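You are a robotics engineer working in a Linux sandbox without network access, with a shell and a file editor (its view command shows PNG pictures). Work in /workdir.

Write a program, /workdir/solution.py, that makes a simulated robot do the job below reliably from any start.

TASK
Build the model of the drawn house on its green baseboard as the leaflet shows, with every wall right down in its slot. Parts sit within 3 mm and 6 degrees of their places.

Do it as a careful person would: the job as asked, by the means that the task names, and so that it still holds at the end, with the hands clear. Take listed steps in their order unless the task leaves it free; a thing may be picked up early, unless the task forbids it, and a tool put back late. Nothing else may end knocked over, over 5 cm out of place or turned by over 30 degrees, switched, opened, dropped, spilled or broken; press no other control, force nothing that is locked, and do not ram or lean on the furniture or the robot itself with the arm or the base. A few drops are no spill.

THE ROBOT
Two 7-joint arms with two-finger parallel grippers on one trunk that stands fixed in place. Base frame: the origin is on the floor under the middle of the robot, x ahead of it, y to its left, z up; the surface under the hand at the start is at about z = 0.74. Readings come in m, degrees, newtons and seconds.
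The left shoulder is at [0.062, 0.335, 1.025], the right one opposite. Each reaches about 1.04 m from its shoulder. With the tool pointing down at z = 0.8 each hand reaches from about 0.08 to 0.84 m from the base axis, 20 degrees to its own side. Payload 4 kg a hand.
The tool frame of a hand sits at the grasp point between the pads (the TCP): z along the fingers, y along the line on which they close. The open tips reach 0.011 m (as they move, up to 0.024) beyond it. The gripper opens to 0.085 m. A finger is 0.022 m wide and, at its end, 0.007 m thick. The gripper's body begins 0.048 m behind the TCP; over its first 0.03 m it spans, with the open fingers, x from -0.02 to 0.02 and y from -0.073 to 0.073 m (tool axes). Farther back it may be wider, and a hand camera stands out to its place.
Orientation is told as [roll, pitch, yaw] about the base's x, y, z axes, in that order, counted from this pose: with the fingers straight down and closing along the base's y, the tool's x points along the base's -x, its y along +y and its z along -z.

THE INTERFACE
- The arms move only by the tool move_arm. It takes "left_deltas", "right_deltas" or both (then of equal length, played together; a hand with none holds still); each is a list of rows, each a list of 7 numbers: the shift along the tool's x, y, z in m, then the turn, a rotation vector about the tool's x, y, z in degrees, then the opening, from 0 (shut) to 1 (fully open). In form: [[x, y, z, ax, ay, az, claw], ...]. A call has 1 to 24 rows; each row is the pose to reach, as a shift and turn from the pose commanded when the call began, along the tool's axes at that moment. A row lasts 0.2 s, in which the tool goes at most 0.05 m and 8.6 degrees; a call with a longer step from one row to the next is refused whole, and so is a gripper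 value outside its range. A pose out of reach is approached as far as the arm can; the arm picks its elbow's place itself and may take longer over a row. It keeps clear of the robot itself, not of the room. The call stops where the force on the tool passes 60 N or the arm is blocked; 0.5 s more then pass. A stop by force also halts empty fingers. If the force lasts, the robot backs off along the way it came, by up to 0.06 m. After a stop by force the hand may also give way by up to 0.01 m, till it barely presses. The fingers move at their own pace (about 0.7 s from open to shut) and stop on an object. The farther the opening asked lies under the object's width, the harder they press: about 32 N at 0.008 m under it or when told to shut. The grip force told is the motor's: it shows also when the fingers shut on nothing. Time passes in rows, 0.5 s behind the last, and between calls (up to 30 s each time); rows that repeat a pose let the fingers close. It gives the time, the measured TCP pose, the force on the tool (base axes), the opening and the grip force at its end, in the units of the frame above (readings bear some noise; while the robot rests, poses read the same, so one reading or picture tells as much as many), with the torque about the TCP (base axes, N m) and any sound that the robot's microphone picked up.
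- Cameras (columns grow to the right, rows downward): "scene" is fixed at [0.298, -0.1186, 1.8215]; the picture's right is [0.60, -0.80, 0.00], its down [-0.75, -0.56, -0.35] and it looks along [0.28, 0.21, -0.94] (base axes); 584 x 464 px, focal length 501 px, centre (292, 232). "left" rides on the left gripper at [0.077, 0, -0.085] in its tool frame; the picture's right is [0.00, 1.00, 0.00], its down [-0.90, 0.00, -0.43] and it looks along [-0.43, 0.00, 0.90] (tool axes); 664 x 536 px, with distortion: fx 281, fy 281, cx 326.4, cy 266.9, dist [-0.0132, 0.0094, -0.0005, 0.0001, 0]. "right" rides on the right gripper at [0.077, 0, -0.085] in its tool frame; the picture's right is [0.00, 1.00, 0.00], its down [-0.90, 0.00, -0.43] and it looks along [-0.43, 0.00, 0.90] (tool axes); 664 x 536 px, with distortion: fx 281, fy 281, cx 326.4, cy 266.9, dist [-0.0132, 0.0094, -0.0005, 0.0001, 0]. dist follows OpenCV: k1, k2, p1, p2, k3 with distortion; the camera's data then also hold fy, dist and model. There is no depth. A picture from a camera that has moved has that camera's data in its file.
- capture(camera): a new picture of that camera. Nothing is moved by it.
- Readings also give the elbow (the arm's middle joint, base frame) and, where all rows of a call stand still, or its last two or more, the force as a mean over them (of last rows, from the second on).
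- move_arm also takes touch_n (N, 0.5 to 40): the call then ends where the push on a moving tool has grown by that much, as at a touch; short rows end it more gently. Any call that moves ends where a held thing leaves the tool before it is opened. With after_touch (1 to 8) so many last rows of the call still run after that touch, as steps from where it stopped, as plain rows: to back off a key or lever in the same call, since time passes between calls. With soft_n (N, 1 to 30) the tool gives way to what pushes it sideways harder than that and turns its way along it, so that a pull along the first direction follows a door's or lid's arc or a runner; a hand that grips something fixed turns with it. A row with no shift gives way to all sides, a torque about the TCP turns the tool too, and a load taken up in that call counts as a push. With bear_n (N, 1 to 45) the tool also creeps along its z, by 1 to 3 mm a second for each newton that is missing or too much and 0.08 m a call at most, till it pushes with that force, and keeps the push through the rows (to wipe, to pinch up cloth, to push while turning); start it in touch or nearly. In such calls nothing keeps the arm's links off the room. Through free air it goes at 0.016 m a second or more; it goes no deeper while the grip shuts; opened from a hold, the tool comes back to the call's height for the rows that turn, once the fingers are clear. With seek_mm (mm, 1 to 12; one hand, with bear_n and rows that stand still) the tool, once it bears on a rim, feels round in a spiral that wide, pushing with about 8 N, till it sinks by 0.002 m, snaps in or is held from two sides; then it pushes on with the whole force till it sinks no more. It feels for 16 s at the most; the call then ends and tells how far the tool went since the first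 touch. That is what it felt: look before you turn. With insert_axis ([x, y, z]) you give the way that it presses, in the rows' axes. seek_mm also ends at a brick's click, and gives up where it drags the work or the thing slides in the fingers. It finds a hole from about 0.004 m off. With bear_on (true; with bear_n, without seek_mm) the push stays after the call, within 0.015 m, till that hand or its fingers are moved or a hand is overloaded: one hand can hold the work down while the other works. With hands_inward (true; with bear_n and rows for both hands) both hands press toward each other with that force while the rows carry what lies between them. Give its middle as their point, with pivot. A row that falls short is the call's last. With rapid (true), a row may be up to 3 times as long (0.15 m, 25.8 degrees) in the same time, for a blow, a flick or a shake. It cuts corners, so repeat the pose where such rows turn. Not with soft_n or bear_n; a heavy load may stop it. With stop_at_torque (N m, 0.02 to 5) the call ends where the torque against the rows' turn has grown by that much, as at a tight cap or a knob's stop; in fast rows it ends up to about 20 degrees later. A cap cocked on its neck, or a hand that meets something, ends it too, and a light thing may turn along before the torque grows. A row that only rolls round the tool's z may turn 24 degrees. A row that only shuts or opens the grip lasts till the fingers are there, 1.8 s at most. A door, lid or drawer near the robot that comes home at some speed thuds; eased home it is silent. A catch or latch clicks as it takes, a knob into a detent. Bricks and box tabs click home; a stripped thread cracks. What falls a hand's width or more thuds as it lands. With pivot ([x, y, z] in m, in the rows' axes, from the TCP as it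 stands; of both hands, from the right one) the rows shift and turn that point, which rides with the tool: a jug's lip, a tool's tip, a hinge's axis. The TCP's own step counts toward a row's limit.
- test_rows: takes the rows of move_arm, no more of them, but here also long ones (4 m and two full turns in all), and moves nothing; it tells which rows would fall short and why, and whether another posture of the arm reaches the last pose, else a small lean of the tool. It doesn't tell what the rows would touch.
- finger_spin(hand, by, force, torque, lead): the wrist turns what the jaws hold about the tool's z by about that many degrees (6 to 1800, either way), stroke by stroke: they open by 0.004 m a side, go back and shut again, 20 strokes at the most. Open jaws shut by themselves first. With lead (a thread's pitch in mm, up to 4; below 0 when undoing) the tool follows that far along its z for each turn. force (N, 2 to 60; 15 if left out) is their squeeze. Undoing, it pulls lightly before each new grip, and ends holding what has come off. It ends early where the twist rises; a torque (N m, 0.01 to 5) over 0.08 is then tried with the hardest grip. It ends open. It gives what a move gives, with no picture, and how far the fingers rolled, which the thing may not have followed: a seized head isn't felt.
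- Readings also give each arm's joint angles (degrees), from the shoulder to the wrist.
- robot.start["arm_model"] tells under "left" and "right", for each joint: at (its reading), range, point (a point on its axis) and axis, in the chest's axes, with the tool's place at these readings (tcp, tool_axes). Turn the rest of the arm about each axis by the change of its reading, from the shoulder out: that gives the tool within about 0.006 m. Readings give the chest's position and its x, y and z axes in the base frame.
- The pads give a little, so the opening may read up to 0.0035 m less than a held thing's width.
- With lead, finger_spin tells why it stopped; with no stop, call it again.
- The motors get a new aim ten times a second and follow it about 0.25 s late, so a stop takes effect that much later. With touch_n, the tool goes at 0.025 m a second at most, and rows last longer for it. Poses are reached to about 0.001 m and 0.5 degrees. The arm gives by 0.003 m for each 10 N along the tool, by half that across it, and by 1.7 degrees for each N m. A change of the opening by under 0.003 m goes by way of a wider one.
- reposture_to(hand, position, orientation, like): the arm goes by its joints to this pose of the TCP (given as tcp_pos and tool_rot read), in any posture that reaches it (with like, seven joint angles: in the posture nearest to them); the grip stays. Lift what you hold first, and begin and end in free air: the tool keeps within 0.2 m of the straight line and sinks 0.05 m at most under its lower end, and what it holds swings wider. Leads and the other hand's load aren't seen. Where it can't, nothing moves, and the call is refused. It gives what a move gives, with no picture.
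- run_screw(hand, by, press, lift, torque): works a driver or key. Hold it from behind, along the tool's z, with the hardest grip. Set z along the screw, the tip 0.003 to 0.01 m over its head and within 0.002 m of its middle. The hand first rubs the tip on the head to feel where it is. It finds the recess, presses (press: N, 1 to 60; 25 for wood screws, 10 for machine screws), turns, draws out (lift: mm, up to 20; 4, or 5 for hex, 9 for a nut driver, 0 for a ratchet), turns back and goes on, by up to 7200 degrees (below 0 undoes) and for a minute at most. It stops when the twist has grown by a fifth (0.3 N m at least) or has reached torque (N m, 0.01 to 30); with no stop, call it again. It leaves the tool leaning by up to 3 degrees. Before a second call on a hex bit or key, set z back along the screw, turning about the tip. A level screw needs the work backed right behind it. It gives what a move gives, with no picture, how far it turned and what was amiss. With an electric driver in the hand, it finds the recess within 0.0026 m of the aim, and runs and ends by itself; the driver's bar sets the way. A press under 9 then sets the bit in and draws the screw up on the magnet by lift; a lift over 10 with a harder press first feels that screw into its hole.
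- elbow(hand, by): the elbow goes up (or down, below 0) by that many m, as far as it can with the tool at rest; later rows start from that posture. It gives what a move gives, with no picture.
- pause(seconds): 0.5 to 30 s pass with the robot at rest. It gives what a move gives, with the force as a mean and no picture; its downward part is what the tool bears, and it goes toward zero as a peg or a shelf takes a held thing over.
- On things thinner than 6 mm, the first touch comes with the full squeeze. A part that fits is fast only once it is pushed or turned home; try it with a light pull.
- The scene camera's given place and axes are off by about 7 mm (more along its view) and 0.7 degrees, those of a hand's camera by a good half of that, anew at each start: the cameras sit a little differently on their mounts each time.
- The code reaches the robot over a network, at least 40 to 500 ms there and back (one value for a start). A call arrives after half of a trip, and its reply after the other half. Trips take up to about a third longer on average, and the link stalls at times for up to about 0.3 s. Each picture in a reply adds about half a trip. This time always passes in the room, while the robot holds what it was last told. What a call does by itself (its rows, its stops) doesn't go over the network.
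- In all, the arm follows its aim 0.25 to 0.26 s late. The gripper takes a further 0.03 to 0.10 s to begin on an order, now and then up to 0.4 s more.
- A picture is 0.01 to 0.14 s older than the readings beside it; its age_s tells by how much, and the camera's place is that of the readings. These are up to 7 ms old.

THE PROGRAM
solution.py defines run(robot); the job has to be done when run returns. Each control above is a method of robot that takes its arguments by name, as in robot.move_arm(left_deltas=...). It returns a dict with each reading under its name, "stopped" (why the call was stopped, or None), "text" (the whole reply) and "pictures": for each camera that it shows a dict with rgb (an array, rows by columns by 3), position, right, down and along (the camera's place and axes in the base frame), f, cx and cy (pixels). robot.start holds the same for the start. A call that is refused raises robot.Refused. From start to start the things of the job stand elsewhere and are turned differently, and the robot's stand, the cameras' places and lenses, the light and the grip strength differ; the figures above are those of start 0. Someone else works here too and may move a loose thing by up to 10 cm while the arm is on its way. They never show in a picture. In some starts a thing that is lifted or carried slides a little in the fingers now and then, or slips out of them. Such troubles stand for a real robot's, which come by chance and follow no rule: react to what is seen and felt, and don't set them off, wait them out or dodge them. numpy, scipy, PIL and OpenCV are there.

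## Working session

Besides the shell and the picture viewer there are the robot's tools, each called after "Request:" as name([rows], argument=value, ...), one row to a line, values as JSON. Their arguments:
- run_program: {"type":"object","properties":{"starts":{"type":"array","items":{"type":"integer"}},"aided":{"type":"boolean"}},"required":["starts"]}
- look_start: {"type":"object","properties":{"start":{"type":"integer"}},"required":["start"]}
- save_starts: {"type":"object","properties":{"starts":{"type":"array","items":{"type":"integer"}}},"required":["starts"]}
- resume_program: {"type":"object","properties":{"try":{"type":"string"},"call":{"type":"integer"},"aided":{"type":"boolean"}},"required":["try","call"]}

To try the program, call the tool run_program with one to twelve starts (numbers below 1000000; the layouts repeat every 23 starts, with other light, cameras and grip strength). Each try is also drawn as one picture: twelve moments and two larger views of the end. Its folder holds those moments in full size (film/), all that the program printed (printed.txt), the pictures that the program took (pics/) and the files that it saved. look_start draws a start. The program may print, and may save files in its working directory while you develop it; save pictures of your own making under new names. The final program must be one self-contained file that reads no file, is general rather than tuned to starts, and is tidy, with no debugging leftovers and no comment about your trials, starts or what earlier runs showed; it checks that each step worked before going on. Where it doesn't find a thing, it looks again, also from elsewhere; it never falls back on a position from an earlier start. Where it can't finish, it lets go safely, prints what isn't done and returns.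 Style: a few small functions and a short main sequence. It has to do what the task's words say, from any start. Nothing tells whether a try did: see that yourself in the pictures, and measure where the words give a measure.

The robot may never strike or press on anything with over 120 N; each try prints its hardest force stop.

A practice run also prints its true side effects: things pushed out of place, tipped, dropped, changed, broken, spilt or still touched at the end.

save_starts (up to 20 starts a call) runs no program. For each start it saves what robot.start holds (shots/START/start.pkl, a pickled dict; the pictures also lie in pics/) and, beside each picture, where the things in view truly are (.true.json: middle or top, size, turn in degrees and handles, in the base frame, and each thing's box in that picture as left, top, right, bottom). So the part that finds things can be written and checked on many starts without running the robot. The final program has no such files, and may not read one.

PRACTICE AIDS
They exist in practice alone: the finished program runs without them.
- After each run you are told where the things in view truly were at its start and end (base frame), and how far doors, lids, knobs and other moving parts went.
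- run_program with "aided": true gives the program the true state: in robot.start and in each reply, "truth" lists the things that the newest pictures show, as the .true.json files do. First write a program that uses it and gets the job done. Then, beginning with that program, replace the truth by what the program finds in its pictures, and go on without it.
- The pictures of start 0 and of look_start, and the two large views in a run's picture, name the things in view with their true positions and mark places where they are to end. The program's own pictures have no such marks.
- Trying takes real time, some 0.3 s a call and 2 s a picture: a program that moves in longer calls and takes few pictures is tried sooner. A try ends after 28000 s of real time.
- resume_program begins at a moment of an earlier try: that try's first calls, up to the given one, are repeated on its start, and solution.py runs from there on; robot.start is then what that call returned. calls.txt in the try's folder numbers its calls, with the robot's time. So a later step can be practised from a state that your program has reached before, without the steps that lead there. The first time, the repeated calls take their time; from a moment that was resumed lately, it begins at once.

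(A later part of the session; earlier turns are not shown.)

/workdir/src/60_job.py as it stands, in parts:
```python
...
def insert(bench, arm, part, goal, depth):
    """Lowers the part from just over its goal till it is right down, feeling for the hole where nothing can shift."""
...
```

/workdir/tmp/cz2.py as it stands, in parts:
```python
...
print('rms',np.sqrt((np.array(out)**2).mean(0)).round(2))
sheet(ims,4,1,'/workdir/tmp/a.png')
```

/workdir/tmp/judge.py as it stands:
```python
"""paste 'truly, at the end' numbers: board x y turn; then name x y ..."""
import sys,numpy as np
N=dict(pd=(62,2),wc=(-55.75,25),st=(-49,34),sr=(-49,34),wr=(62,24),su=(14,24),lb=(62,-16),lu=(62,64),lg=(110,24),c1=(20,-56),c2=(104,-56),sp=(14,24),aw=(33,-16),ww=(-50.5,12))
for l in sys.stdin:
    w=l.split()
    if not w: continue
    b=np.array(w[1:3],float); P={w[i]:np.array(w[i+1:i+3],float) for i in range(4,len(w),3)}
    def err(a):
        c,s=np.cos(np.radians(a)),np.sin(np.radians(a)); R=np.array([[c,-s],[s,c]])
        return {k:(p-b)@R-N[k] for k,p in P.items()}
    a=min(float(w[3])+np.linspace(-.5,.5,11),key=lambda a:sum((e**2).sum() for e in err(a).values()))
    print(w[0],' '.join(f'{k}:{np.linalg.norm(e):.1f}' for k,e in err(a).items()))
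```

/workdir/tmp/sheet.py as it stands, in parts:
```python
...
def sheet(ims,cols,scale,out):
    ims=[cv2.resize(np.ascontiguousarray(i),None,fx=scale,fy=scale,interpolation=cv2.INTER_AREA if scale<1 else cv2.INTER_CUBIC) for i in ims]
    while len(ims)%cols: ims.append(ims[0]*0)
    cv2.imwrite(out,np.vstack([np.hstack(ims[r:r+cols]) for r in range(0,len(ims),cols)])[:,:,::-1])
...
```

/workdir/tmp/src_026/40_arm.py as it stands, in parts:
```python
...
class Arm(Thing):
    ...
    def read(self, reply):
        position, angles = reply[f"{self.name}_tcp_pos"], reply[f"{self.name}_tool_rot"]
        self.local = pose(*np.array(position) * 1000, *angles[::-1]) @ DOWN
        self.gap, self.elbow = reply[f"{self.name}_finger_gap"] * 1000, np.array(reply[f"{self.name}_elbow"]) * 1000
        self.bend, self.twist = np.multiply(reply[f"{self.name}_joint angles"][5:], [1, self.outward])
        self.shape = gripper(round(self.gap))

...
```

```bash
cd /workdir; python tmp/judge.py <<'EOF'
171 722 -64 -93 sp 746 -79 aw 705 -96 ww 738 -14 su 746 -78 lu 784 -128 lb 703 -123 pd 721 -125 wc 751 -9 st 760 -16 sr 761 -17 wr 742 -127
172 628 -85 -92 sp 652 -99 aw 611 -117 ww 642 -34 su 652 -99 lu 690 -148 lb 610 -145 pd 629 -146 wc 656 -29 st 664 -35 sr 665 -36 wr 651 -147
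173 672 125 -80 sp 698 116 aw 663 89 su 698 115 lb 667 61 pd 685 64 wc 688 184 st 697 179 sr 697 179 wr 707 69
174 689 65 -94 sp 712 50 aw 671 33 ww 704 115 su 712 49 lu 749 -2 lb 668 5 pd 687 3 wc 718 119 st 726 113 sr 726 113 wr 709 1
175 655 -31 -80 sp 681 -41 aw 645 -67 su 680 -42 lu 728 -81 lb 650 -96 pd 667 -93 wc 669 28 st 679 24 sr 680 24 wr 690 -88
176 634 -54 -89 sp 658 -68 aw 618 -88 ww 645 -4 su 658 -68 lg 659 -164 lb 618 -117 pd 636 -116 wc 658 2 st 668 -5 sr 668 -5 wr 659 -115
177 704 -16 -95 sp 728 -32 aw 685 -48 ww 720 34 su 729 -32 lb 685 -77 pd 703 -78 wc 733 37 st 742 30 sr 741 30 wr 725 -80
178 650 6 -87 sp 675 -7 aw 636 -28 ww 660 56 su 675 -8 lu 717 -54 lb 636 -57 pd 655 -57 wc 672 63 st 682 57 sr 682 57 wr 677 -56
179 693 -44 -93 sp 716 -60 aw 675 -77 ww 708 5 su 717 -59 lb 675 -105 pd 692 -106 wc 721 10 st 730 3 sr 730 3 wr 714 -107
180 700 99 -83 ww 706 150 c1 646 72 c2 656 -11 lb 691 34 pd 710 36 wc 719 156 st 728 151 sr 728 151 wr 731 39
181 690 -88 -92 sp 713 -103 aw 673 -121 ww 703 -38 su 714 -104 lg 711 -200 lb 673 -150 pd 691 -151 wc 717 -34 st 726 -41 sr 726 -41 wr 712 -151
182 629 49 -74 sp 656 42 aw 622 13 su 656 41 lu 708 6 lb 631 -16 pd 649 -11 wc 638 109 st 649 105 sr 650 105 wr 670 -5
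EOF
ls runs/026_start173/pics | head -30 | tr '\n' ' '; ls runs/026_start173/film; cmp solution.py runs/026_start173/solution.py && echo same; sed -n 1,3p runs/026_start173/calls.txt
```

```text
171 sp:0.8 aw:0.8 ww:1.3 su:1.5 lu:2.0 lb:2.1 pd:1.1 wc:1.2 st:1.7 sr:2.4 wr:0.6
172 sp:0.7 aw:0.6 ww:1.1 su:0.7 lu:0.7 lb:1.6 pd:1.2 wc:1.8 st:2.0 sr:2.0 wr:0.9
173 sp:0.6 aw:1.2 su:0.4 lb:0.2 pd:0.3 wc:1.2 st:0.2 sr:0.2 wr:1.0
174 sp:0.6 aw:0.2 ww:0.5 su:0.4 lu:0.9 lb:1.2 pd:0.1 wc:0.4 st:1.4 sr:1.4 wr:0.6
175 sp:0.4 aw:0.7 su:1.7 lu:0.8 lb:1.2 pd:1.5 wc:1.0 st:1.3 sr:0.8 wr:0.6
176 sp:0.2 aw:0.9 ww:0.8 su:0.2 lg:0.2 lb:1.0 pd:0.5 wc:0.5 st:0.5 sr:0.5 wr:0.9
177 sp:1.2 aw:0.6 ww:0.6 su:2.2 lb:1.9 pd:1.9 wc:0.7 st:0.3 sr:0.8 wr:2.0
178 sp:0.4 aw:0.6 ww:1.0 su:1.1 lu:0.9 lb:0.8 pd:1.2 wc:0.6 st:0.6 sr:0.6 wr:1.2
179 sp:0.8 aw:0.9 ww:0.9 su:0.8 lb:1.2 pd:0.2 wc:0.4 st:0.5 sr:0.5 wr:0.3
180 ww:0.6 c1:1.0 c2:0.4 lb:1.6 pd:1.9 wc:1.3 st:0.6 sr:0.6 wr:1.1
181 sp:0.6 aw:0.5 ww:0.6 su:1.3 lg:1.4 lb:1.1 pd:1.4 wc:1.0 st:1.0 sr:1.0 wr:0.3
182 sp:0.1 aw:0.5 su:1.0 lu:0.8 lb:1.2 pd:1.6 wc:0.4 st:0.5 sr:1.5 wr:1.4
000_left.json 000_left.png 000_right.json 000_right.png 000_scene.json 000_scene.png 006_left.json 006_left.png 008_left.json 008_left.png 011_right.json 011_right.png 013_right.json 013_right.png 016_left.json 016_left.png 018_left.json 018_left.png 021_left.json 021_left.png 023_left.json 023_left.png 026_left.json 026_left.png 030_right.json 030_right.png 033_right.json 033_right.png 035_right.json 035_right.png 00_0s.png
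01_43s.png
02_68s.png
03_141s.png
04_208s.png
05_270s.png
06_394s.png
07_492s.png
08_690s.png
09_956s.png
10_1060s.png
11_1193s.png
same
1 8.3 s reposture_to
2 16.2 s reposture_to
3 17.9 s move_arm
```

View /workdir/runs/026_start173/film.png

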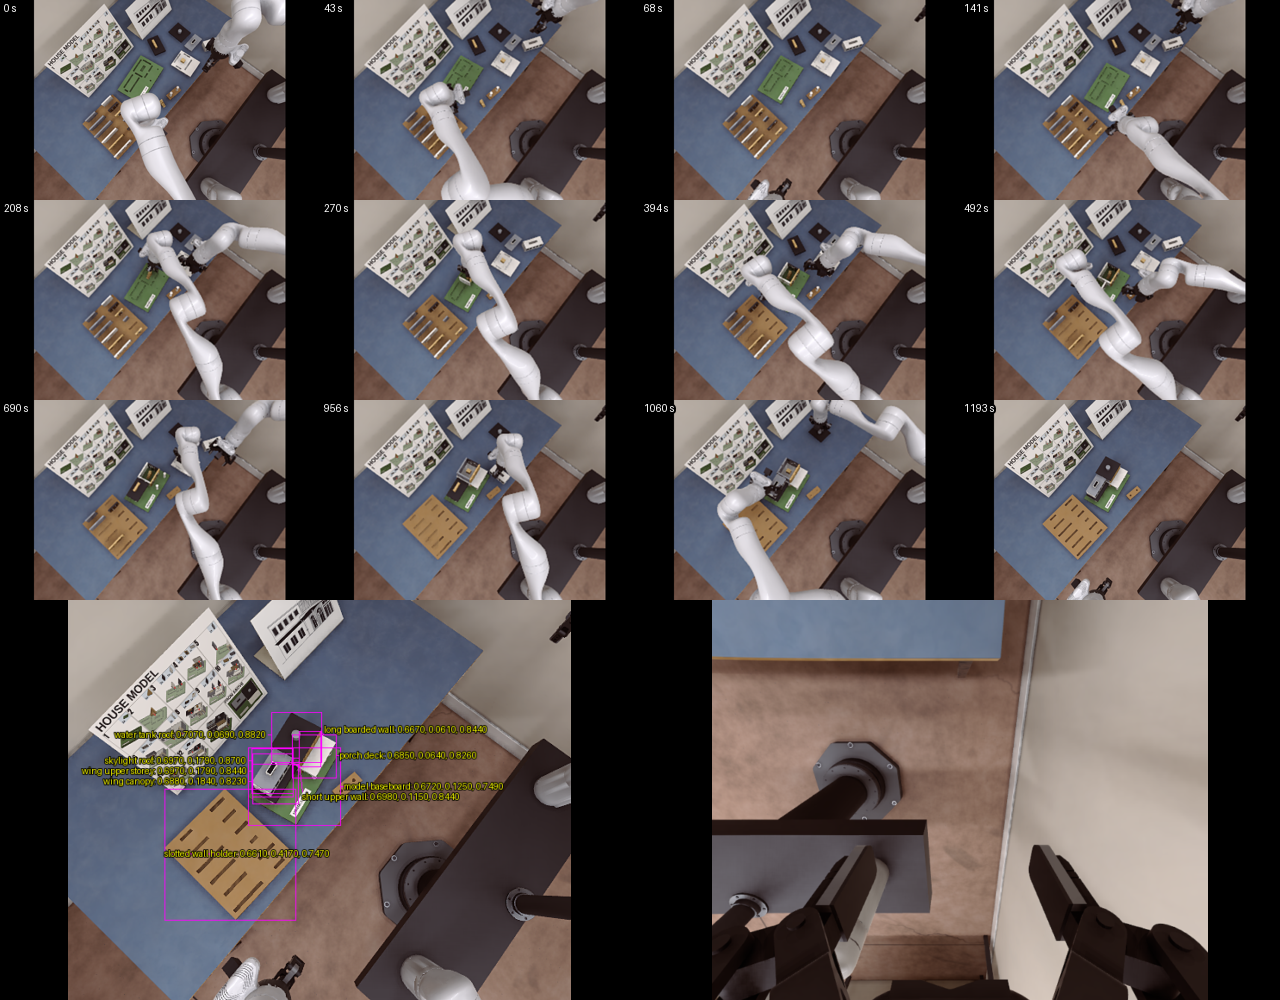

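```bash
cd /workdir; cat > tmp/ev.py <<'EOF'
import sys,glob,json,os,re,numpy as np,cv2
sys.path.insert(0,'/workdir/tmp'); from sheet import sheet
def seq(d):
    P={int(os.path.basename(f).split('_')[0]):f for f in glob.glob(d+'/pics/*.png')}
    C=[l.split() for l in open(d+'/calls.txt')]
    s=''.join(('L' if 'left' in P[int(c[0])] else 'R') if c[3]=='capture' else '.' for c in C)
    return s,P,[float(c[1]) for c in C]
if __name__=='__main__':
  for n in range(171,183):
    s,P,T=seq(f'/workdir/runs/026_start{n}')
    print(n,'searches',[(m.start()+1,m.end()) for m in re.finditer(r'(\.+[LR](?![LR])){7,}',s) if m.start()>55],'triples',[(m.start()+1,m.end(),m[0]) for m in re.finditer(r'[LR]\.{8,}[LR]',s)])
EOF
python tmp/ev.py
```

```text
Traceback (most recent call last):
  File "/workdir/tmp/ev.py", line 10, in <module>
    s,P,T=seq(f'/workdir/runs/026_start{n}')
          ~~~^^^^^^^^^^^^^^^^^^^^^^^^^^^^^^^
  File "/workdir/tmp/ev.py", line 6, in seq
    s=''.join(('L' if 'left' in P[int(c[0])] else 'R') if c[3]=='capture' else '.' for c in C)
  File "/workdir/tmp/ev.py", line 6, in <genexpr>
    s=''.join(('L' if 'left' in P[int(c[0])] else 'R') if c[3]=='capture' else '.' for c in C)
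                                ~^^^^^^^^^^^
KeyError: 4
```

```bash
cd /workdir; python - <<'EOF'
s=open('tmp/ev.py').read()
s=s.replace("    s=''.join(","    caps=[int(c[0]) for c in C if c[3]=='capture']; P=dict(zip(caps,[P[k] for k in sorted(P)][-len(caps):]))\n    s=''.join(")
s=s.replace(""",'triples',[(m.start()+1,m.end(),m[0]) for m in re.finditer(r'[LR]\\.{8,}[LR]',s)]""","").replace('{7,}','{5,}').replace("(m.start()+1,m.end()) for","(m.start()+1,m[0]) for")
open('tmp/ev.py','w').write(s)
EOF
python tmp/ev.py
```

```text
171 searches []
172 searches []
173 searches [(289, '.L.L..R.R.R'), (501, '.R.R.R............R.R.R.R.R.R.R.R.R')]
174 searches [(189, '.L............L.L.L.L.L.L.L.L.L.L..R'), (324, '..R.R.R............L.L.L.L.L.L.L.L.L.L.L'), (609, '.R.R.R.........R.R.R')]
175 searches []
176 searches []
177 searches [(558, '.R.R.R.R.R')]
178 searches [(397, '.R.R.R.........R.R..R')]
179 searches [(483, '.R.R..R.R.R'), (511, '.R.R.R.........R.R.R')]
180 searches [(271, '.R..R.R...........R.R.R.R.R.R.R.R.R'), (369, '...L............R.R.R.R.R.R.R.R..L'), (501, '.L..L.R.R..L'), (555, '.R..R.R.R.R.........R.R.R')]
181 searches [(385, '..R.R.R.R.R')]
182 searches [(427, '..L.L.R.R.R'), (456, '..L.L.R.R.R')]
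```

```bash
cd /workdir; cat > tmp/ev2.py <<'EOF'
exec(open('/workdir/tmp/ev.py').read().split("if __name__")[0])
ims=[]
for n in (173,174,178,179,180):
    s,P,T=seq(f'/workdir/runs/026_start{n}')
    for m in re.finditer(r'(?<![LR])[LR]\.{9,}[LR](?=\.+[LR]\.)',s):
        a,b=m.start()+1,m.end()
        fell=re.match(r'(\.+[LR](?![LR])){7}',s[b:])
        if fell: b=[k for k in sorted(P) if k>=b][4]
        print(n,a,b,'search' if fell else 'look again')
        for k in (a,b):
            im=cv2.imread(P[k])[:,:,::-1].copy(); cv2.putText(im,f'{n}:{k}',(5,40),0,1.3,(255,255,0),3); ims.append(im)
sheet(ims,4,.5,'/workdir/tmp/a.png')
EOF
python tmp/ev2.py
```

```text
173 506 527 search
174 190 211 search
174 330 351 search
174 614 624 look again
178 402 412 look again
179 516 526 look again
180 277 297 search
180 372 393 search
180 565 575 look again
```

View /workdir/tmp/a.png

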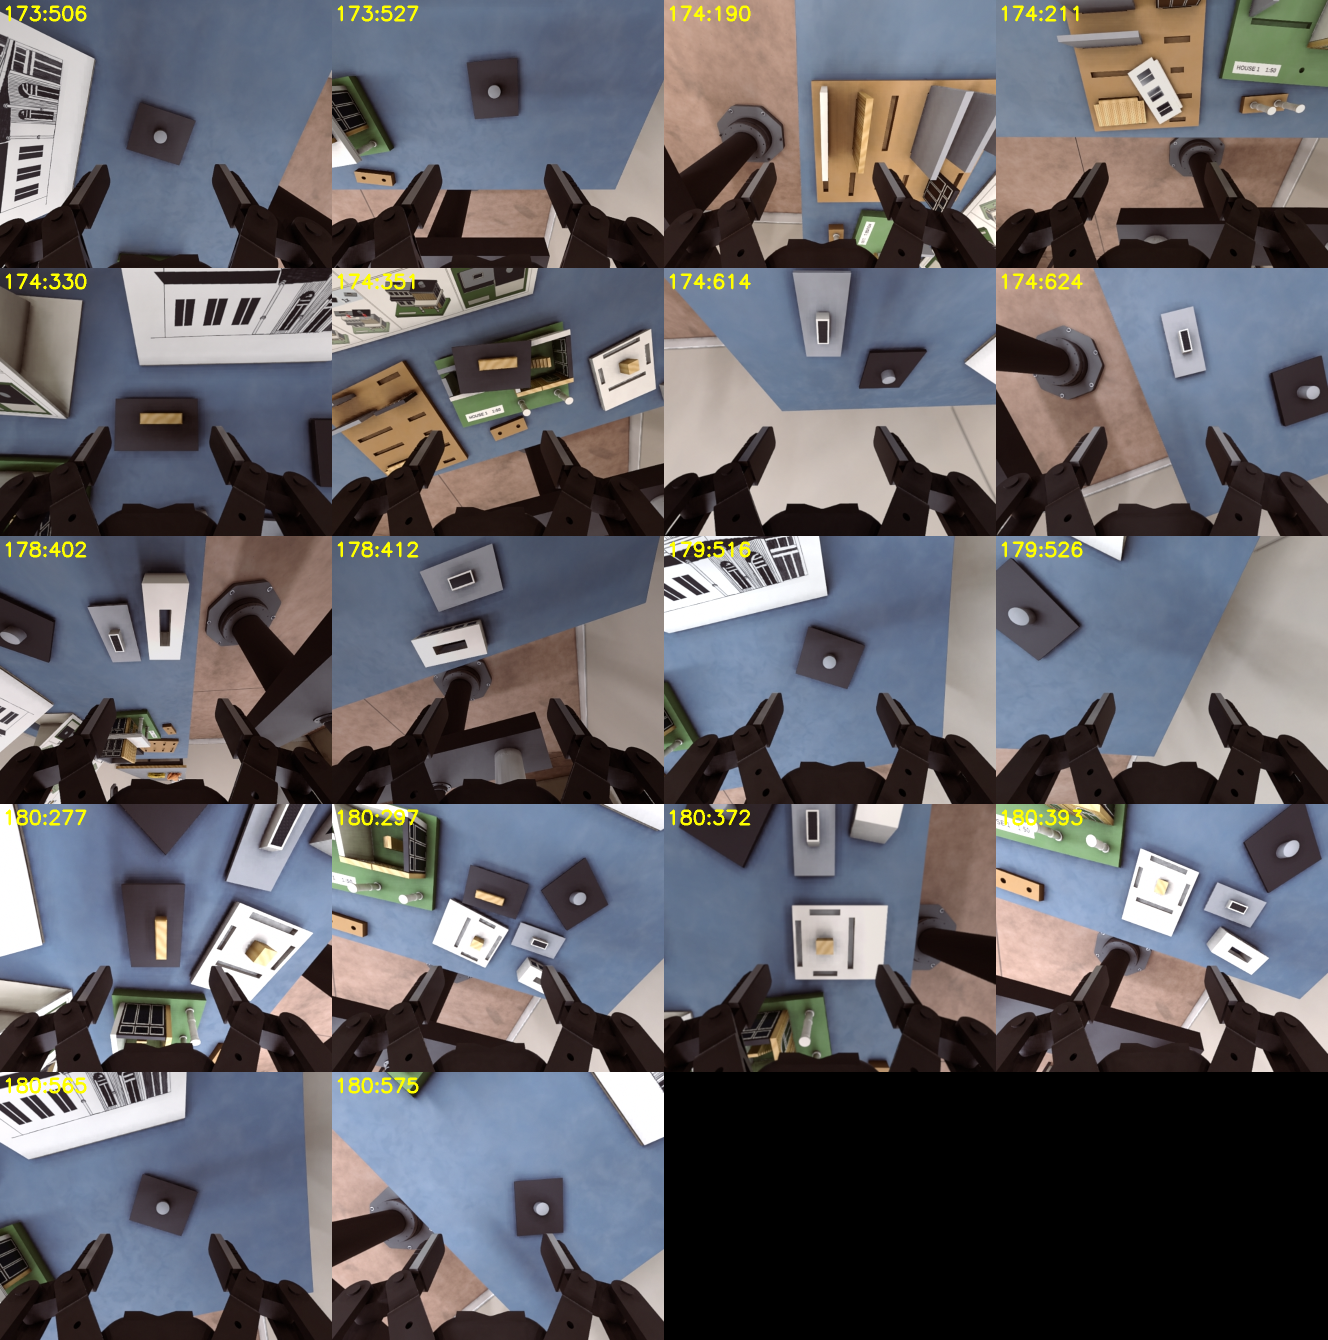

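Request:
run_program(starts=[183,184,185,186,187,188,189,190,191,192,193])

```text
start 183: the program ran to its end; ended at 1414 s after 592 calls; force stops 0; side effects: none; picture: runs/027_start183/film.png
truly, at the start (base frame, m): model baseboard middle [0.685, -0.03, 0.749], turned 104.0 degrees; arched door wall middle [0.658, 0.201, 0.777], turned -86.0 degrees; arched window wall middle [0.508, 0.192, 0.777], turned -86.0 degrees; tall glazed wall middle [0.558, 0.195, 0.777], turned -86.0 degrees; short plain wall middle [0.758, 0.208, 0.777], turned -86.0 degrees; long plain wall middle [0.6, 0.32, 0.777], turned -86.0 degrees; wing end wall middle [0.608, 0.198, 0.777], turned -86.0 degrees; wing back wall middle [0.65, 0.323, 0.777], turned -86.0 degrees; wing window wall middle [0.5, 0.313, 0.777], turned -86.0 degrees; short upper wall middle [0.75, 0.33, 0.774], turned -86.0 degrees; long upper wall middle [0.7, 0.326, 0.774], turned -86.0 degrees; low glazed wall middle [0.708, 0.205, 0.774], turned -86.0 degrees; long boarded wall middle [0.55, 0.317, 0.774], turned -86.0 degrees; porch column middle [0.511, -0.051, 0.777], turned -83.0 degrees; porch column middle [0.517, -0.101, 0.777], turned -83.0 degrees; model staircase middle [0.507, 0.04, 0.766], turned 97.0 degrees
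truly, at the end (base frame, m): model baseboard middle [0.684, -0.03, 0.749], turned 104.0 degrees; arched door wall middle [0.679, 0.057, 0.781], turned -76.0 degrees; tall glazed wall middle [0.634, 0.071, 0.781], turned 14.0 degrees; long plain wall middle [0.607, 0.015, 0.781], turned -76.0 degrees; wing back wall middle [0.642, -0.092, 0.781], turned -76.0 degrees; long upper wall middle [0.606, 0.015, 0.844], turned -76.0 degrees; low glazed wall middle [0.634, 0.071, 0.844], turned 14.0 degrees; long boarded wall middle [0.685, 0.034, 0.844], turned -76.0 degrees; porch column middle [0.713, 0.085, 0.781], turned -53.0 degrees; porch deck middle [0.667, 0.03, 0.826], turned 104.0 degrees; wing canopy middle [0.673, -0.09, 0.823], turned 103.0 degrees; wing upper storey middle [0.663, -0.085, 0.844], turned -77.0 degrees; skylight roof middle [0.663, -0.085, 0.87], turned -77.0 degrees; water tank roof middle [0.646, 0.026, 0.882], turned -76.0 degrees
Trying again: the arched window wall met something on its way down
The house is built.

start 184: the program ran to its end; ended at 1214 s after 518 calls; force stops 0; side effects: none; picture: runs/027_start184/film.png
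truly, at the start (base frame, m): model baseboard middle [0.678, 0.118, 0.749], turned -91.0 degrees; arched door wall middle [0.687, 0.322, 0.777], turned -91.0 degrees; arched window wall middle [0.537, 0.324, 0.777], turned -91.0 degrees; tall glazed wall middle [0.587, 0.323, 0.777], turned -91.0 degrees; short plain wall middle [0.787, 0.321, 0.777], turned -91.0 degrees; long plain wall middle [0.639, 0.445, 0.777], turned -91.0 degrees; wing end wall middle [0.637, 0.323, 0.777], turned -91.0 degrees; wing back wall middle [0.689, 0.444, 0.777], turned -91.0 degrees; wing window wall middle [0.539, 0.446, 0.777], turned -91.0 degrees; short upper wall middle [0.789, 0.443, 0.774], turned -91.0 degrees; long upper wall middle [0.739, 0.444, 0.774], turned -91.0 degrees; low glazed wall middle [0.737, 0.322, 0.774], turned -91.0 degrees; long boarded wall middle [0.589, 0.445, 0.774], turned -91.0 degrees; porch column middle [0.477, 0.216, 0.777], turned -97.0 degrees; porch column middle [0.471, 0.166, 0.777], turned -97.0 degrees; model staircase middle [0.514, 0.015, 0.766], turned 157.0 degrees
truly, at the end (base frame, m): model baseboard middle [0.678, 0.118, 0.749], turned -91.0 degrees; wing back wall middle [0.735, 0.167, 0.781], turned 89.0 degrees; low glazed wall middle [0.701, 0.007, 0.844], turned 178.0 degrees; long boarded wall middle [0.662, 0.056, 0.844], turned 88.0 degrees; porch deck middle [0.679, 0.056, 0.826], turned -92.0 degrees; wing canopy middle [0.703, 0.174, 0.823], turned -91.0 degrees; wing upper storey middle [0.712, 0.167, 0.844], turned -91.0 degrees; skylight roof middle [0.712, 0.167, 0.87], turned -91.0 degrees; water tank roof middle [0.701, 0.055, 0.883], turned 89.0 degrees; slotted wall holder middle [0.663, 0.392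, 0.747], turned -91.0 degrees
The house is built.

start 185: the program ran to its end; ended at 1005 s after 491 calls; force stops 0; side effects: none; picture: runs/027_start185/film.png
truly, at the start (base frame, m): model baseboard middle [0.665, 0.05, 0.749], turned -90.0 degrees; arched door wall middle [0.674, 0.275, 0.777], turned -79.0 degrees; arched window wall middle [0.526, 0.246, 0.777], turned -79.0 degrees; tall glazed wall middle [0.576, 0.256, 0.777], turned -79.0 degrees; short plain wall middle [0.772, 0.294, 0.777], turned -79.0 degrees; long plain wall middle [0.601, 0.385, 0.777], turned -79.0 degrees; wing end wall middle [0.625, 0.265, 0.777], turned -79.0 degrees; wing back wall middle [0.65, 0.395, 0.777], turned -79.0 degrees; wing window wall middle [0.503, 0.366, 0.777], turned -79.0 degrees; short upper wall middle [0.748, 0.414, 0.774], turned -79.0 degrees; long upper wall middle [0.699, 0.404, 0.774], turned -79.0 degrees; low glazed wall middle [0.723, 0.285, 0.774], turned -79.0 degrees; long boarded wall middle [0.552, 0.375, 0.774], turned -79.0 degrees; porch column middle [0.526, 0.083, 0.777], turned -105.0 degrees; porch column middle [0.513, 0.035, 0.777], turned -105.0 degrees; model staircase middle [0.518, -0.046, 0.766], turned 53.0 degrees
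truly, at the end (base frame, m): model baseboard middle [0.665, 0.05, 0.749], turned -90.0 degrees; arched window wall middle [0.649, 0.017, 0.781], turned -90.0 degrees; short plain wall middle [0.689, 0.036, 0.781], turned -1.0 degrees; wing window wall middle [0.677, 0.1, 0.781], turned -90.0 degrees; short upper wall middle [0.69, 0.036, 0.844], turned 0.0 degrees; long upper wall middle [0.73, -0.011, 0.844], turned 90.0 degrees; low glazed wall middle [0.69, -0.06, 0.844], turned 0.0 degrees; long boarded wall middle [0.65, -0.011, 0.844], turned -90.0 degrees; porch column middle [0.608, 0.03, 0.781], turned -90.0 degrees; porch column middle [0.608, -0.053, 0.781], turned -113.0 degrees; porch deck middle [0.668, -0.012, 0.826], turned -90.0 degrees; wing canopy middle [0.691, 0.106, 0.823], turned -90.0 degrees; wing upper storey middle [0.7, 0.099, 0.844], turned 90.0 degrees; skylight roof middle [0.699, 0.1, 0.87], turned 90.0 degrees; water tank roof middle [0.689, -0.012, 0.882], turned -90.0 degrees; slotted wall holder middle [0.636, 0.339, 0.747], turned -79.0 degrees
The house is built.

start 186: the program ran to its end; ended at 1212 s after 547 calls; force stops 0; side effects: none; picture: runs/027_start186/film.png
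truly, at the start (base frame, m): model baseboard middle [0.706, 0.05, 0.749], turned -91.0 degrees; arched door wall middle [0.667, 0.274, 0.777], turned -91.0 degrees; arched window wall middle [0.517, 0.277, 0.777], turned -91.0 degrees; tall glazed wall middle [0.567, 0.276, 0.777], turned -91.0 degrees; short plain wall middle [0.767, 0.272, 0.777], turned -91.0 degrees; long plain wall middle [0.619, 0.397, 0.777], turned -91.0 degrees; wing end wall middle [0.617, 0.275, 0.777], turned -91.0 degrees; wing back wall middle [0.669, 0.396, 0.777], turned -91.0 degrees; wing window wall middle [0.519, 0.399, 0.777], turned -91.0 degrees; short upper wall middle [0.769, 0.394, 0.774], turned -91.0 degrees; long upper wall middle [0.719, 0.395, 0.774], turned -91.0 degrees; low glazed wall middle [0.717, 0.273, 0.774], turned -91.0 degrees; long boarded wall middle [0.569, 0.398, 0.774], turned -91.0 degrees; porch column middle [0.578, 0.14, 0.777], turned -104.0 degrees; porch column middle [0.566, 0.091, 0.777], turned -104.0 degrees; model staircase middle [0.579, -0.019, 0.766], turned -144.0 degrees
truly, at the end (base frame, m): model baseboard middle [0.706, 0.05, 0.749], turned -91.0 degrees; arched window wall middle [0.689, 0.017, 0.781], turned -91.0 degrees; short plain wall middle [0.73, 0.036, 0.781], turned -1.0 degrees; wing window wall middle [0.718, 0.1, 0.781], turned 89.0 degrees; short upper wall middle [0.729, 0.036, 0.845], turned 179.0 degrees; long boarded wall middle [0.689, -0.012, 0.844], turned 90.0 degrees; porch column middle [0.649, -0.053, 0.781], turned -158.0 degrees; porch column middle [0.649, 0.031, 0.781], turned -91.0 degrees; porch deck middle [0.707, -0.012, 0.826], turned -91.0 degrees; wing canopy middle [0.732, 0.106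, 0.823], turned -90.0 degrees; wing upper storey middle [0.74, 0.099, 0.844], turned -91.0 degrees; skylight roof middle [0.74, 0.099, 0.87], turned 89.0 degrees; water tank roof middle [0.729, -0.012, 0.883], turned 89.0 degrees; slotted wall holder middle [0.643, 0.344, 0.747], turned -91.0 degrees
The house is built.

start 187: the program ran to its end; ended at 1168 s after 551 calls; force stops 0; side effects: none; picture: runs/027_start187/film.png
truly, at the start (base frame, m): model baseboard middle [0.604, 0.045, 0.749], turned -96.0 degrees; arched door wall middle [0.61, 0.287, 0.777], turned -78.0 degrees; arched window wall middle [0.463, 0.257, 0.777], turned -78.0 degrees; tall glazed wall middle [0.512, 0.267, 0.777], turned -78.0 degrees; short plain wall middle [0.708, 0.307, 0.777], turned -78.0 degrees; long plain wall middle [0.536, 0.396, 0.777], turned -78.0 degrees; wing end wall middle [0.561, 0.277, 0.777], turned -78.0 degrees; wing back wall middle [0.585, 0.406, 0.777], turned -78.0 degrees; wing window wall middle [0.438, 0.376, 0.777], turned -78.0 degrees; short upper wall middle [0.683, 0.427, 0.774], turned -78.0 degrees; long upper wall middle [0.634, 0.417, 0.774], turned -78.0 degrees; low glazed wall middle [0.659, 0.297, 0.774], turned -78.0 degrees; long boarded wall middle [0.487, 0.386, 0.774], turned -78.0 degrees; porch column middle [0.471, 0.099, 0.777], turned -89.0 degrees; porch column middle [0.472, 0.049, 0.777], turned -89.0 degrees; model staircase middle [0.431, -0.053, 0.766], turned 26.0 degrees
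truly, at the end (base frame, m): model baseboard middle [0.604, 0.045, 0.749], turned -96.0 degrees; arched window wall middle [0.584, 0.014, 0.781], turned -96.0 degrees; tall glazed wall middle [0.617, -0.067, 0.781], turned -6.0 degrees; short plain wall middle [0.626, 0.029, 0.781], turned -6.0 degrees; wing window wall middle [0.621, 0.095, 0.781], turned -96.0 degrees; short upper wall middle [0.627, 0.029, 0.844], turned -6.0 degrees; low glazed wall middle [0.617, -0.066, 0.844], turned -7.0 degrees; long boarded wall middle [0.582, -0.014, 0.844], turned -96.0 degrees; porch column middle [0.546, 0.031, 0.781], turned -96.0 degrees; porch column middle [0.537, -0.053, 0.781], turned -95.0 degrees; porch deck middle [0.6, -0.016, 0.826], turned -96.0 degrees; wing canopy middle [0.635, 0.099, 0.823], turned -95.0 degrees; wing upper storey middle [0.643, 0.091, 0.844], turned 85.0 degrees; skylight roof middle [0.643, 0.091, 0.87], turned -95.0 degrees; water tank roof middle [0.621, -0.017, 0.882], turned 84.0 degrees; slotted wall holder middle [0.571, 0.351, 0.747], turned -78.0 degrees
Trying again: the arched window wall met something on its way down
The house is built.

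start 188: the program ran to its end; ended at 946 s after 472 calls; force stops 0; side effects: none; picture: runs/027_start188/film.png
truly, at the start (base frame, m): model baseboard middle [0.618, -0.059, 0.749], turned -77.0 degrees; arched door wall middle [0.578, 0.182, 0.777], turned -97.0 degrees; arched window wall middle [0.429, 0.2, 0.777], turned -97.0 degrees; tall glazed wall middle [0.478, 0.194, 0.777], turned -97.0 degrees; short plain wall middle [0.677, 0.17, 0.777], turned -97.0 degrees; long plain wall middle [0.543, 0.309, 0.777], turned -97.0 degrees; wing end wall middle [0.528, 0.188, 0.777], turned -97.0 degrees; wing back wall middle [0.593, 0.303, 0.777], turned -97.0 degrees; wing window wall middle [0.444, 0.322, 0.777], turned -97.0 degrees; short upper wall middle [0.692, 0.291, 0.774], turned -97.0 degrees; long upper wall middle [0.642, 0.297, 0.774], turned -97.0 degrees; low glazed wall middle [0.627, 0.176, 0.774], turned -97.0 degrees; long boarded wall middle [0.493, 0.315, 0.774], turned -97.0 degrees; porch column middle [0.454, 0.054, 0.777], turned -94.0 degrees; porch column middle [0.45, 0.005, 0.777], turned -94.0 degrees; model staircase middle [0.457, -0.113, 0.766], turned 52.0 degrees
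truly, at the end (base frame, m): model baseboard middle [0.617, -0.059, 0.749], turned -77.0 degrees; arched window wall middle [0.609, -0.095, 0.781], turned -77.0 degrees; tall glazed wall middle [0.665, -0.161, 0.781], turned -167.0 degrees; short plain wall middle [0.644, -0.067, 0.781], turned 13.0 degrees; long plain wall middle [0.693, -0.105, 0.781], turned 103.0 degrees; short upper wall middle [0.644, -0.067, 0.844], turned -167.0 degrees; long upper wall middle [0.694, -0.105, 0.844], turned 103.0 degrees; low glazed wall middle [0.666, -0.161, 0.844], turned -167.0 degrees; long boarded wall middle [0.616, -0.123, 0.844], turned 103.0 degrees; porch column middle [0.568, -0.091, 0.781], turned -122.0 degrees; porch deck middle [0.634, -0.119, 0.826], turned -77.0 degrees; wing canopy middle [0.63, 0.001, 0.823], turned -77.0 degrees; wing upper storey middle [0.64, -0.003, 0.844], turned 102.0 degrees; skylight roof middle [0.641, -0.003, 0.87], turned 102.0 degrees; water tank roof middle [0.655, -0.113, 0.882], turned -77.0 degrees; slotted wall holder middle [0.561, 0.255, 0.747], turned -97.0 degrees
The house is built.

start 189: the program ran to its end; ended at 1670 s after 654 calls; force stops 0; side effects: none; picture: runs/027_start189/film.png
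truly, at the start (base frame, m): model baseboard middle [0.683, 0.062, 0.749], turned 86.0 degrees; arched door wall middle [0.682, 0.288, 0.777], turned -89.0 degrees; arched window wall middle [0.532, 0.286, 0.777], turned -89.0 degrees; tall glazed wall middle [0.582, 0.287, 0.777], turned -89.0 degrees; short plain wall middle [0.782, 0.289, 0.777], turned -89.0 degrees; long plain wall middle [0.631, 0.409, 0.777], turned -89.0 degrees; wing end wall middle [0.632, 0.287, 0.777], turned -89.0 degrees; wing back wall middle [0.681, 0.41, 0.777], turned -89.0 degrees; wing window wall middle [0.531, 0.408, 0.777], turned -89.0 degrees; short upper wall middle [0.781, 0.411, 0.774], turned -89.0 degrees; long upper wall middle [0.731, 0.41, 0.774], turned -89.0 degrees; low glazed wall middle [0.732, 0.288, 0.774], turned -89.0 degrees; long boarded wall middle [0.581, 0.409, 0.774], turned -89.0 degrees; porch column middle [0.553, 0.16, 0.777], turned -98.0 degrees; porch column middle [0.546, 0.11, 0.777], turned -98.0 degrees; model staircase middle [0.841, 0.07, 0.766], turned 20.0 degrees
truly, at the end (base frame, m): model baseboard middle [0.683, 0.062, 0.749], turned 86.0 degrees; arched door wall middle [0.705, 0.147, 0.781], turned -94.0 degrees; tall glazed wall middle [0.667, 0.173, 0.781], turned -4.0 degrees; long plain wall middle [0.624, 0.128, 0.781], turned 86.0 degrees; wing end wall middle [0.642, -0.041, 0.781], turned -5.0 degrees; wing back wall middle [0.624, 0.016, 0.781], turned 86.0 degrees; short upper wall middle [0.661, 0.078, 0.844], turned 176.0 degrees; long upper wall middle [0.625, 0.129, 0.844], turned 86.0 degrees; low glazed wall middle [0.669, 0.174, 0.844], turned -4.0 degrees; long boarded wall middle [0.705, 0.123, 0.844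], turned 86.0 degrees; porch column middle [0.746, 0.162, 0.781], turned 154.0 degrees; porch deck middle [0.687, 0.124, 0.826], turned 86.0 degrees; wing canopy middle [0.655, 0.008, 0.823], turned 85.0 degrees; wing upper storey middle [0.646, 0.016, 0.844], turned 85.0 degrees; skylight roof middle [0.646, 0.016, 0.87], turned 85.0 degrees; water tank roof middle [0.665, 0.126, 0.882], turned -95.0 degrees
Trying again: the right arm was stopped on its way
Trying again: the left arm was stopped on its way
Trying again: the right column met something on its way down
The house is built.

start 190: the program ran to its end; ended at 1085 s after 483 calls; force stops 0; side effects: none; picture: runs/027_start190/film.png
truly, at the start (base frame, m): model baseboard middle [0.665, 0.0, 0.749], turned -90.0 degrees; arched door wall middle [0.639, 0.222, 0.777], turned -103.0 degrees; arched window wall middle [0.493, 0.256, 0.777], turned -103.0 degrees; tall glazed wall middle [0.542, 0.245, 0.777], turned -103.0 degrees; short plain wall middle [0.736, 0.199, 0.777], turned -103.0 degrees; long plain wall middle [0.618, 0.352, 0.777], turned -103.0 degrees; wing end wall middle [0.59, 0.233, 0.777], turned -103.0 degrees; wing back wall middle [0.667, 0.341, 0.777], turned -103.0 degrees; wing window wall middle [0.521, 0.375, 0.777], turned -103.0 degrees; short upper wall middle [0.764, 0.318, 0.774], turned -103.0 degrees; long upper wall middle [0.716, 0.329, 0.774], turned -103.0 degrees; low glazed wall middle [0.688, 0.211, 0.774], turned -103.0 degrees; long boarded wall middle [0.57, 0.364, 0.774], turned -103.0 degrees; porch column middle [0.542, -0.02, 0.777], turned -96.0 degrees; porch column middle [0.537, -0.07, 0.777], turned -96.0 degrees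; model staircase middle [0.537, 0.061, 0.766], turned -7.0 degrees
truly, at the end (base frame, m): model baseboard middle [0.665, 0.0, 0.749], turned -90.0 degrees; arched window wall middle [0.649, -0.034, 0.781], turned 90.0 degrees; short plain wall middle [0.689, -0.014, 0.781], turned 180.0 degrees; wing window wall middle [0.677, 0.051, 0.781], turned 90.0 degrees; short upper wall middle [0.691, -0.015, 0.844], turned 180.0 degrees; low glazed wall middle [0.69, -0.111, 0.844], turned 179.0 degrees; long boarded wall middle [0.65, -0.063, 0.845], turned 89.0 degrees; porch column middle [0.609, -0.021, 0.781], turned -90.0 degrees; porch column middle [0.609, -0.104, 0.781], turned -113.0 degrees; porch deck middle [0.668, -0.063, 0.826], turned -90.0 degrees; wing canopy middle [0.69, 0.055, 0.823], turned -90.0 degrees; wing upper storey middle [0.699, 0.048, 0.844], turned -90.0 degrees; skylight roof middle [0.698, 0.048, 0.87], turned -90.0 degrees; water tank roof middle [0.69, -0.063, 0.882], turned 90.0 degrees
The house is built.

start 191: the program ran to its end; ended at 1090 s after 506 calls; force stops 0; side effects: none; picture: runs/027_start191/film.png
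truly, at the start (base frame, m): model baseboard middle [0.744, 0.091, 0.749], turned -81.0 degrees; arched door wall middle [0.683, 0.331, 0.777], turned -86.0 degrees; arched window wall middle [0.533, 0.322, 0.777], turned -86.0 degrees; tall glazed wall middle [0.583, 0.325, 0.777], turned -86.0 degrees; short plain wall middle [0.783, 0.337, 0.777], turned -86.0 degrees; long plain wall middle [0.626, 0.45, 0.777], turned -86.0 degrees; wing end wall middle [0.633, 0.328, 0.777], turned -86.0 degrees; wing back wall middle [0.675, 0.453, 0.777], turned -86.0 degrees; wing window wall middle [0.526, 0.443, 0.777], turned -86.0 degrees; short upper wall middle [0.775, 0.459, 0.774], turned -86.0 degrees; long upper wall middle [0.725, 0.456, 0.774], turned -86.0 degrees; low glazed wall middle [0.733, 0.334, 0.774], turned -86.0 degrees; long boarded wall middle [0.576, 0.447, 0.774], turned -86.0 degrees; porch column middle [0.522, 0.097, 0.777], turned -86.0 degrees; porch column middle [0.526, 0.047, 0.777], turned -86.0 degrees; model staircase middle [0.598, -0.034, 0.766], turned 27.0 degrees
truly, at the end (base frame, m): model baseboard middle [0.719, 0.084, 0.749], turned -74.0 degrees; arched window wall middle [0.713, 0.048, 0.781], turned -74.0 degrees; short plain wall middle [0.746, 0.077, 0.781], turned -164.0 degrees; short upper wall middle [0.746, 0.077, 0.844], turned -164.0 degrees; long upper wall middle [0.797, 0.041, 0.844], turned 106.0 degrees; long boarded wall middle [0.721, 0.019, 0.844], turned 106.0 degrees; porch column middle [0.671, 0.05, 0.781], turned -74.0 degrees; porch deck middle [0.738, 0.024, 0.826], turned -74.0 degrees; wing canopy middle [0.728, 0.144, 0.823], turned -74.0 degrees; wing upper storey middle [0.739, 0.14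, 0.844], turned -74.0 degrees; skylight roof middle [0.739, 0.14, 0.87], turned -74.0 degrees; water tank roof middle [0.76, 0.03, 0.882], turned -74.0 degrees; slotted wall holder middle [0.654, 0.399, 0.747], turned -86.0 degrees
Trying again: the fingers missed the porch deck
The house is built.

start 192: the program ran to its end; ended at 1159 s after 537 calls; force stops 0; side effects: none; picture: runs/027_start192/film.png
truly, at the start (base frame, m): model baseboard middle [0.72, -0.113, 0.749], turned -90.0 degrees; arched door wall middle [0.683, 0.142, 0.777], turned -93.0 degrees; arched window wall middle [0.534, 0.15, 0.777], turned -93.0 degrees; tall glazed wall middle [0.584, 0.147, 0.777], turned -93.0 degrees; short plain wall middle [0.783, 0.137, 0.777], turned -93.0 degrees; long plain wall middle [0.64, 0.267, 0.777], turned -93.0 degrees; wing end wall middle [0.633, 0.145, 0.777], turned -93.0 degrees; wing back wall middle [0.69, 0.264, 0.777], turned -93.0 degrees; wing window wall middle [0.54, 0.272, 0.777], turned -93.0 degrees; short upper wall middle [0.789, 0.259, 0.774], turned -93.0 degrees; long upper wall middle [0.739, 0.262, 0.774], turned -93.0 degrees; low glazed wall middle [0.733, 0.14, 0.774], turned -93.0 degrees; long boarded wall middle [0.59, 0.269, 0.774], turned -93.0 degrees; porch column middle [0.561, -0.084, 0.777], turned -77.0 degrees; porch column middle [0.572, -0.133, 0.777], turned -77.0 degrees; model staircase middle [0.566, -0.204, 0.766], turned 117.0 degrees
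truly, at the end (base frame, m): model baseboard middle [0.701, -0.111, 0.749], turned -95.0 degrees; arched window wall middle [0.683, -0.143, 0.781], turned -95.0 degrees; tall glazed wall middle [0.716, -0.223, 0.781], turned 175.0 degrees; short plain wall middle [0.724, -0.127, 0.781], turned -5.0 degrees; wing window wall middle [0.718, -0.062, 0.781], turned -95.0 degrees; short upper wall middle [0.724, -0.127, 0.844], turned 176.0 degrees; long upper wall middle [0.76, -0.178, 0.844], turned 85.0 degrees; low glazed wall middle [0.717, -0.223, 0.844], turned -5.0 degrees; long boarded wall middle [0.681, -0.172, 0.844], turned -95.0 degrees; porch column middle [0.636, -0.21, 0.781], turned -95.0 degrees; porch column middle [0.644, -0.127, 0.781], turned -95.0 degrees; porch deck middle [0.698, -0.173, 0.826], turned -95.0 degrees; wing canopy middle [0.731, -0.058, 0.823], turned -95.0 degrees; wing upper storey middle [0.739, -0.065, 0.844], turned 85.0 degrees; skylight roof middle [0.74, -0.065, 0.87], turned -95.0 degrees; water tank roof middle [0.721, -0.176, 0.882], turned -94.0 degrees
The house is built.

start 193: the program ran to its end; ended at 1176 s after 567 calls; force stops 0; side effects: none; picture: runs/027_start193/film.png
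truly, at the start (base frame, m): model baseboard middle [0.694, -0.052, 0.749], turned -93.0 degrees; arched door wall middle [0.692, 0.156, 0.777], turned -88.0 degrees; arched window wall middle [0.542, 0.149, 0.777], turned -88.0 degrees; tall glazed wall middle [0.592, 0.151, 0.777], turned -88.0 degrees; short plain wall middle [0.792, 0.16, 0.777], turned -88.0 degrees; long plain wall middle [0.637, 0.275, 0.777], turned -88.0 degrees; wing end wall middle [0.642, 0.154, 0.777], turned -88.0 degrees; wing back wall middle [0.687, 0.278, 0.777], turned -88.0 degrees; wing window wall middle [0.537, 0.271, 0.777], turned -88.0 degrees; short upper wall middle [0.787, 0.282, 0.774], turned -88.0 degrees; long upper wall middle [0.737, 0.28, 0.774], turned -88.0 degrees; low glazed wall middle [0.742, 0.158, 0.774], turned -88.0 degrees; long boarded wall middle [0.587, 0.273, 0.774], turned -88.0 degrees; porch column middle [0.53, 0.006, 0.777], turned -88.0 degrees; porch column middle [0.532, -0.044, 0.777], turned -88.0 degrees; model staircase middle [0.825, -0.059, 0.766], turned 10.0 degrees
truly, at the end (base frame, m): model baseboard middle [0.694, -0.053, 0.749], turned -94.0 degrees; arched window wall middle [0.676, -0.085, 0.781], turned -94.0 degrees; short plain wall middle [0.717, -0.069, 0.781], turned 176.0 degrees; wing window wall middle [0.71, -0.004, 0.781], turned 86.0 degrees; short upper wall middle [0.717, -0.068, 0.844], turned -4.0 degrees; long upper wall middle [0.753, -0.119, 0.844], turned -95.0 degrees; long boarded wall middle [0.673, -0.113, 0.844], turned 86.0 degrees; porch column middle [0.632, -0.153, 0.781], turned -117.0 degrees; porch column middle [0.637, -0.07, 0.781], turned -93.0 degrees; porch deck middle [0.691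, -0.114, 0.826], turned -94.0 degrees; wing canopy middle [0.724, 0.001, 0.823], turned -94.0 degrees; wing upper storey middle [0.733, -0.006, 0.844], turned 86.0 degrees; skylight roof middle [0.733, -0.006, 0.87], turned -94.0 degrees; water tank roof middle [0.714, -0.116, 0.882], turned 85.0 degrees
The house is built.
```

```bash
cd /workdir; cmp solution.py tmp/final_026.py && echo "final file in place"; python tmp/judge.py <<'EOF'
183 684 -30 104 lu 606 15 lg 634 71 lb 685 34 c2 713 85 pd 667 30 wc 673 -90 st 663 -85 sr 663 -85 wr 646 26
184 678 118 -91 lg 701 7 lb 662 56 pd 679 56 wc 703 174 st 712 167 sr 712 167 wr 701 55
185 665 50 -90 su 690 36 lu 730 -11 lg 690 -60 lb 650 -11 c1 608 30 c2 608 -53 pd 668 -12 wc 691 106 st 700 99 sr 699 100 wr 689 -12
186 706 50 -91 su 729 36 lb 689 -12 c2 649 -53 c1 649 31 pd 707 -12 wc 732 106 st 740 99 sr 740 99 wr 729 -12
187 604 45 -96 su 627 29 lg 617 -66 lb 582 -14 c1 546 31 c2 537 -53 pd 600 -16 wc 635 99 st 643 91 sr 643 91 wr 621 -17
188 617 -59 -77 su 644 -67 lu 694 -105 lg 666 -161 lb 616 -123 pd 634 -119 wc 630 1 st 640 -3 sr 641 -3 wr 655 -113
189 683 62 86 su 661 78 lu 625 129 lg 669 174 lb 705 123 c2 746 162 pd 687 124 wc 655 8 st 646 16 sr 646 16 wr 665 126
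190 665 0 -90 su 691 -15 lg 690 -111 lb 650 -63 c1 609 -21 c2 609 -104 pd 668 -63 wc 690 55 st 699 48 sr 698 48 wr 690 -63
191 719 84 -74 su 746 77 lu 797 41 lb 721 19 c1 671 50 pd 738 24 wc 728 144 st 739 140 sr 739 140 wr 760 30
192 701 -111 -95 su 724 -127 lu 760 -178 lg 717 -223 lb 681 -172 pd 698 -173 wc 731 -58 st 739 -65 sr 740 -65 wr 721 -176
193 694 -53 -94 su 717 -68 lu 753 -119 lb 673 -113 c2 632 -153 c1 637 -70 pd 691 -114 wc 724 1 st 733 -6 sr 733 -6 wr 714 -116
EOF
cat > tmp/ev3.py <<'EOF'
exec(open('/workdir/tmp/ev.py').read().split("if __name__")[0])
s,P,T=seq('/workdir/runs/027_start189'); ims=[]
for m in re.finditer(r'\.{7,}[LR](\.+[LR](?![LR])){7}',s):
    b=[k for k in sorted(P) if k>m.start()][4]; print(b)
    im=cv2.imread(P[b])[:,:,::-1].copy(); cv2.putText(im,f'189:{b}',(5,40),0,1.3,(255,255,0),3); ims.append(im)
sheet(ims,len(ims),.6,'/workdir/tmp/a.png')
EOF
python tmp/ev3.py
```

```text
final file in place
183 lu:1.0 lg:0.3 lb:0.4 c2:0.7 pd:0.3 wc:0.2 st:0.8 sr:0.8 wr:1.6
184 lg:0.8 lb:0.6 pd:0.5 wc:0.7 st:0.5 sr:0.5 wr:0.9
185 su:1.0 lu:1.3 lg:0.8 lb:1.4 c1:1.0 c2:1.6 pd:0.9 wc:1.1 st:1.1 sr:0.9 wr:0.1
186 su:0.9 lb:0.3 c2:0.4 c1:0.8 pd:0.2 wc:0.6 st:0.7 sr:0.7 wr:0.4
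187 su:0.6 lg:0.9 lb:1.1 c1:0.4 c2:0.8 pd:0.9 wc:1.2 st:0.7 sr:0.7 wr:2.2
188 su:0.5 lu:0.6 lg:0.8 lb:0.5 pd:1.0 wc:1.3 st:1.1 sr:2.1 wr:1.1
189 su:0.8 lu:1.0 lg:1.4 lb:1.3 c2:1.2 pd:1.1 wc:1.4 st:0.8 sr:0.8 wr:1.1
190 su:2.2 lg:1.2 lb:1.1 c1:0.7 c2:0.6 pd:1.2 wc:0.9 st:1.2 sr:1.4 wr:1.3
191 su:0.1 lu:0.6 lb:1.2 c1:0.6 pd:0.9 wc:0.4 st:0.5 sr:0.5 wr:1.4
192 su:0.2 lu:0.2 lg:0.8 lb:0.9 pd:0.1 wc:0.9 st:0.3 sr:1.3 wr:1.6
193 su:0.7 lu:0.6 lb:0.9 c2:1.3 c1:1.1 pd:1.1 wc:1.1 st:1.7 sr:1.7 wr:0.7
68
304
376
399
```

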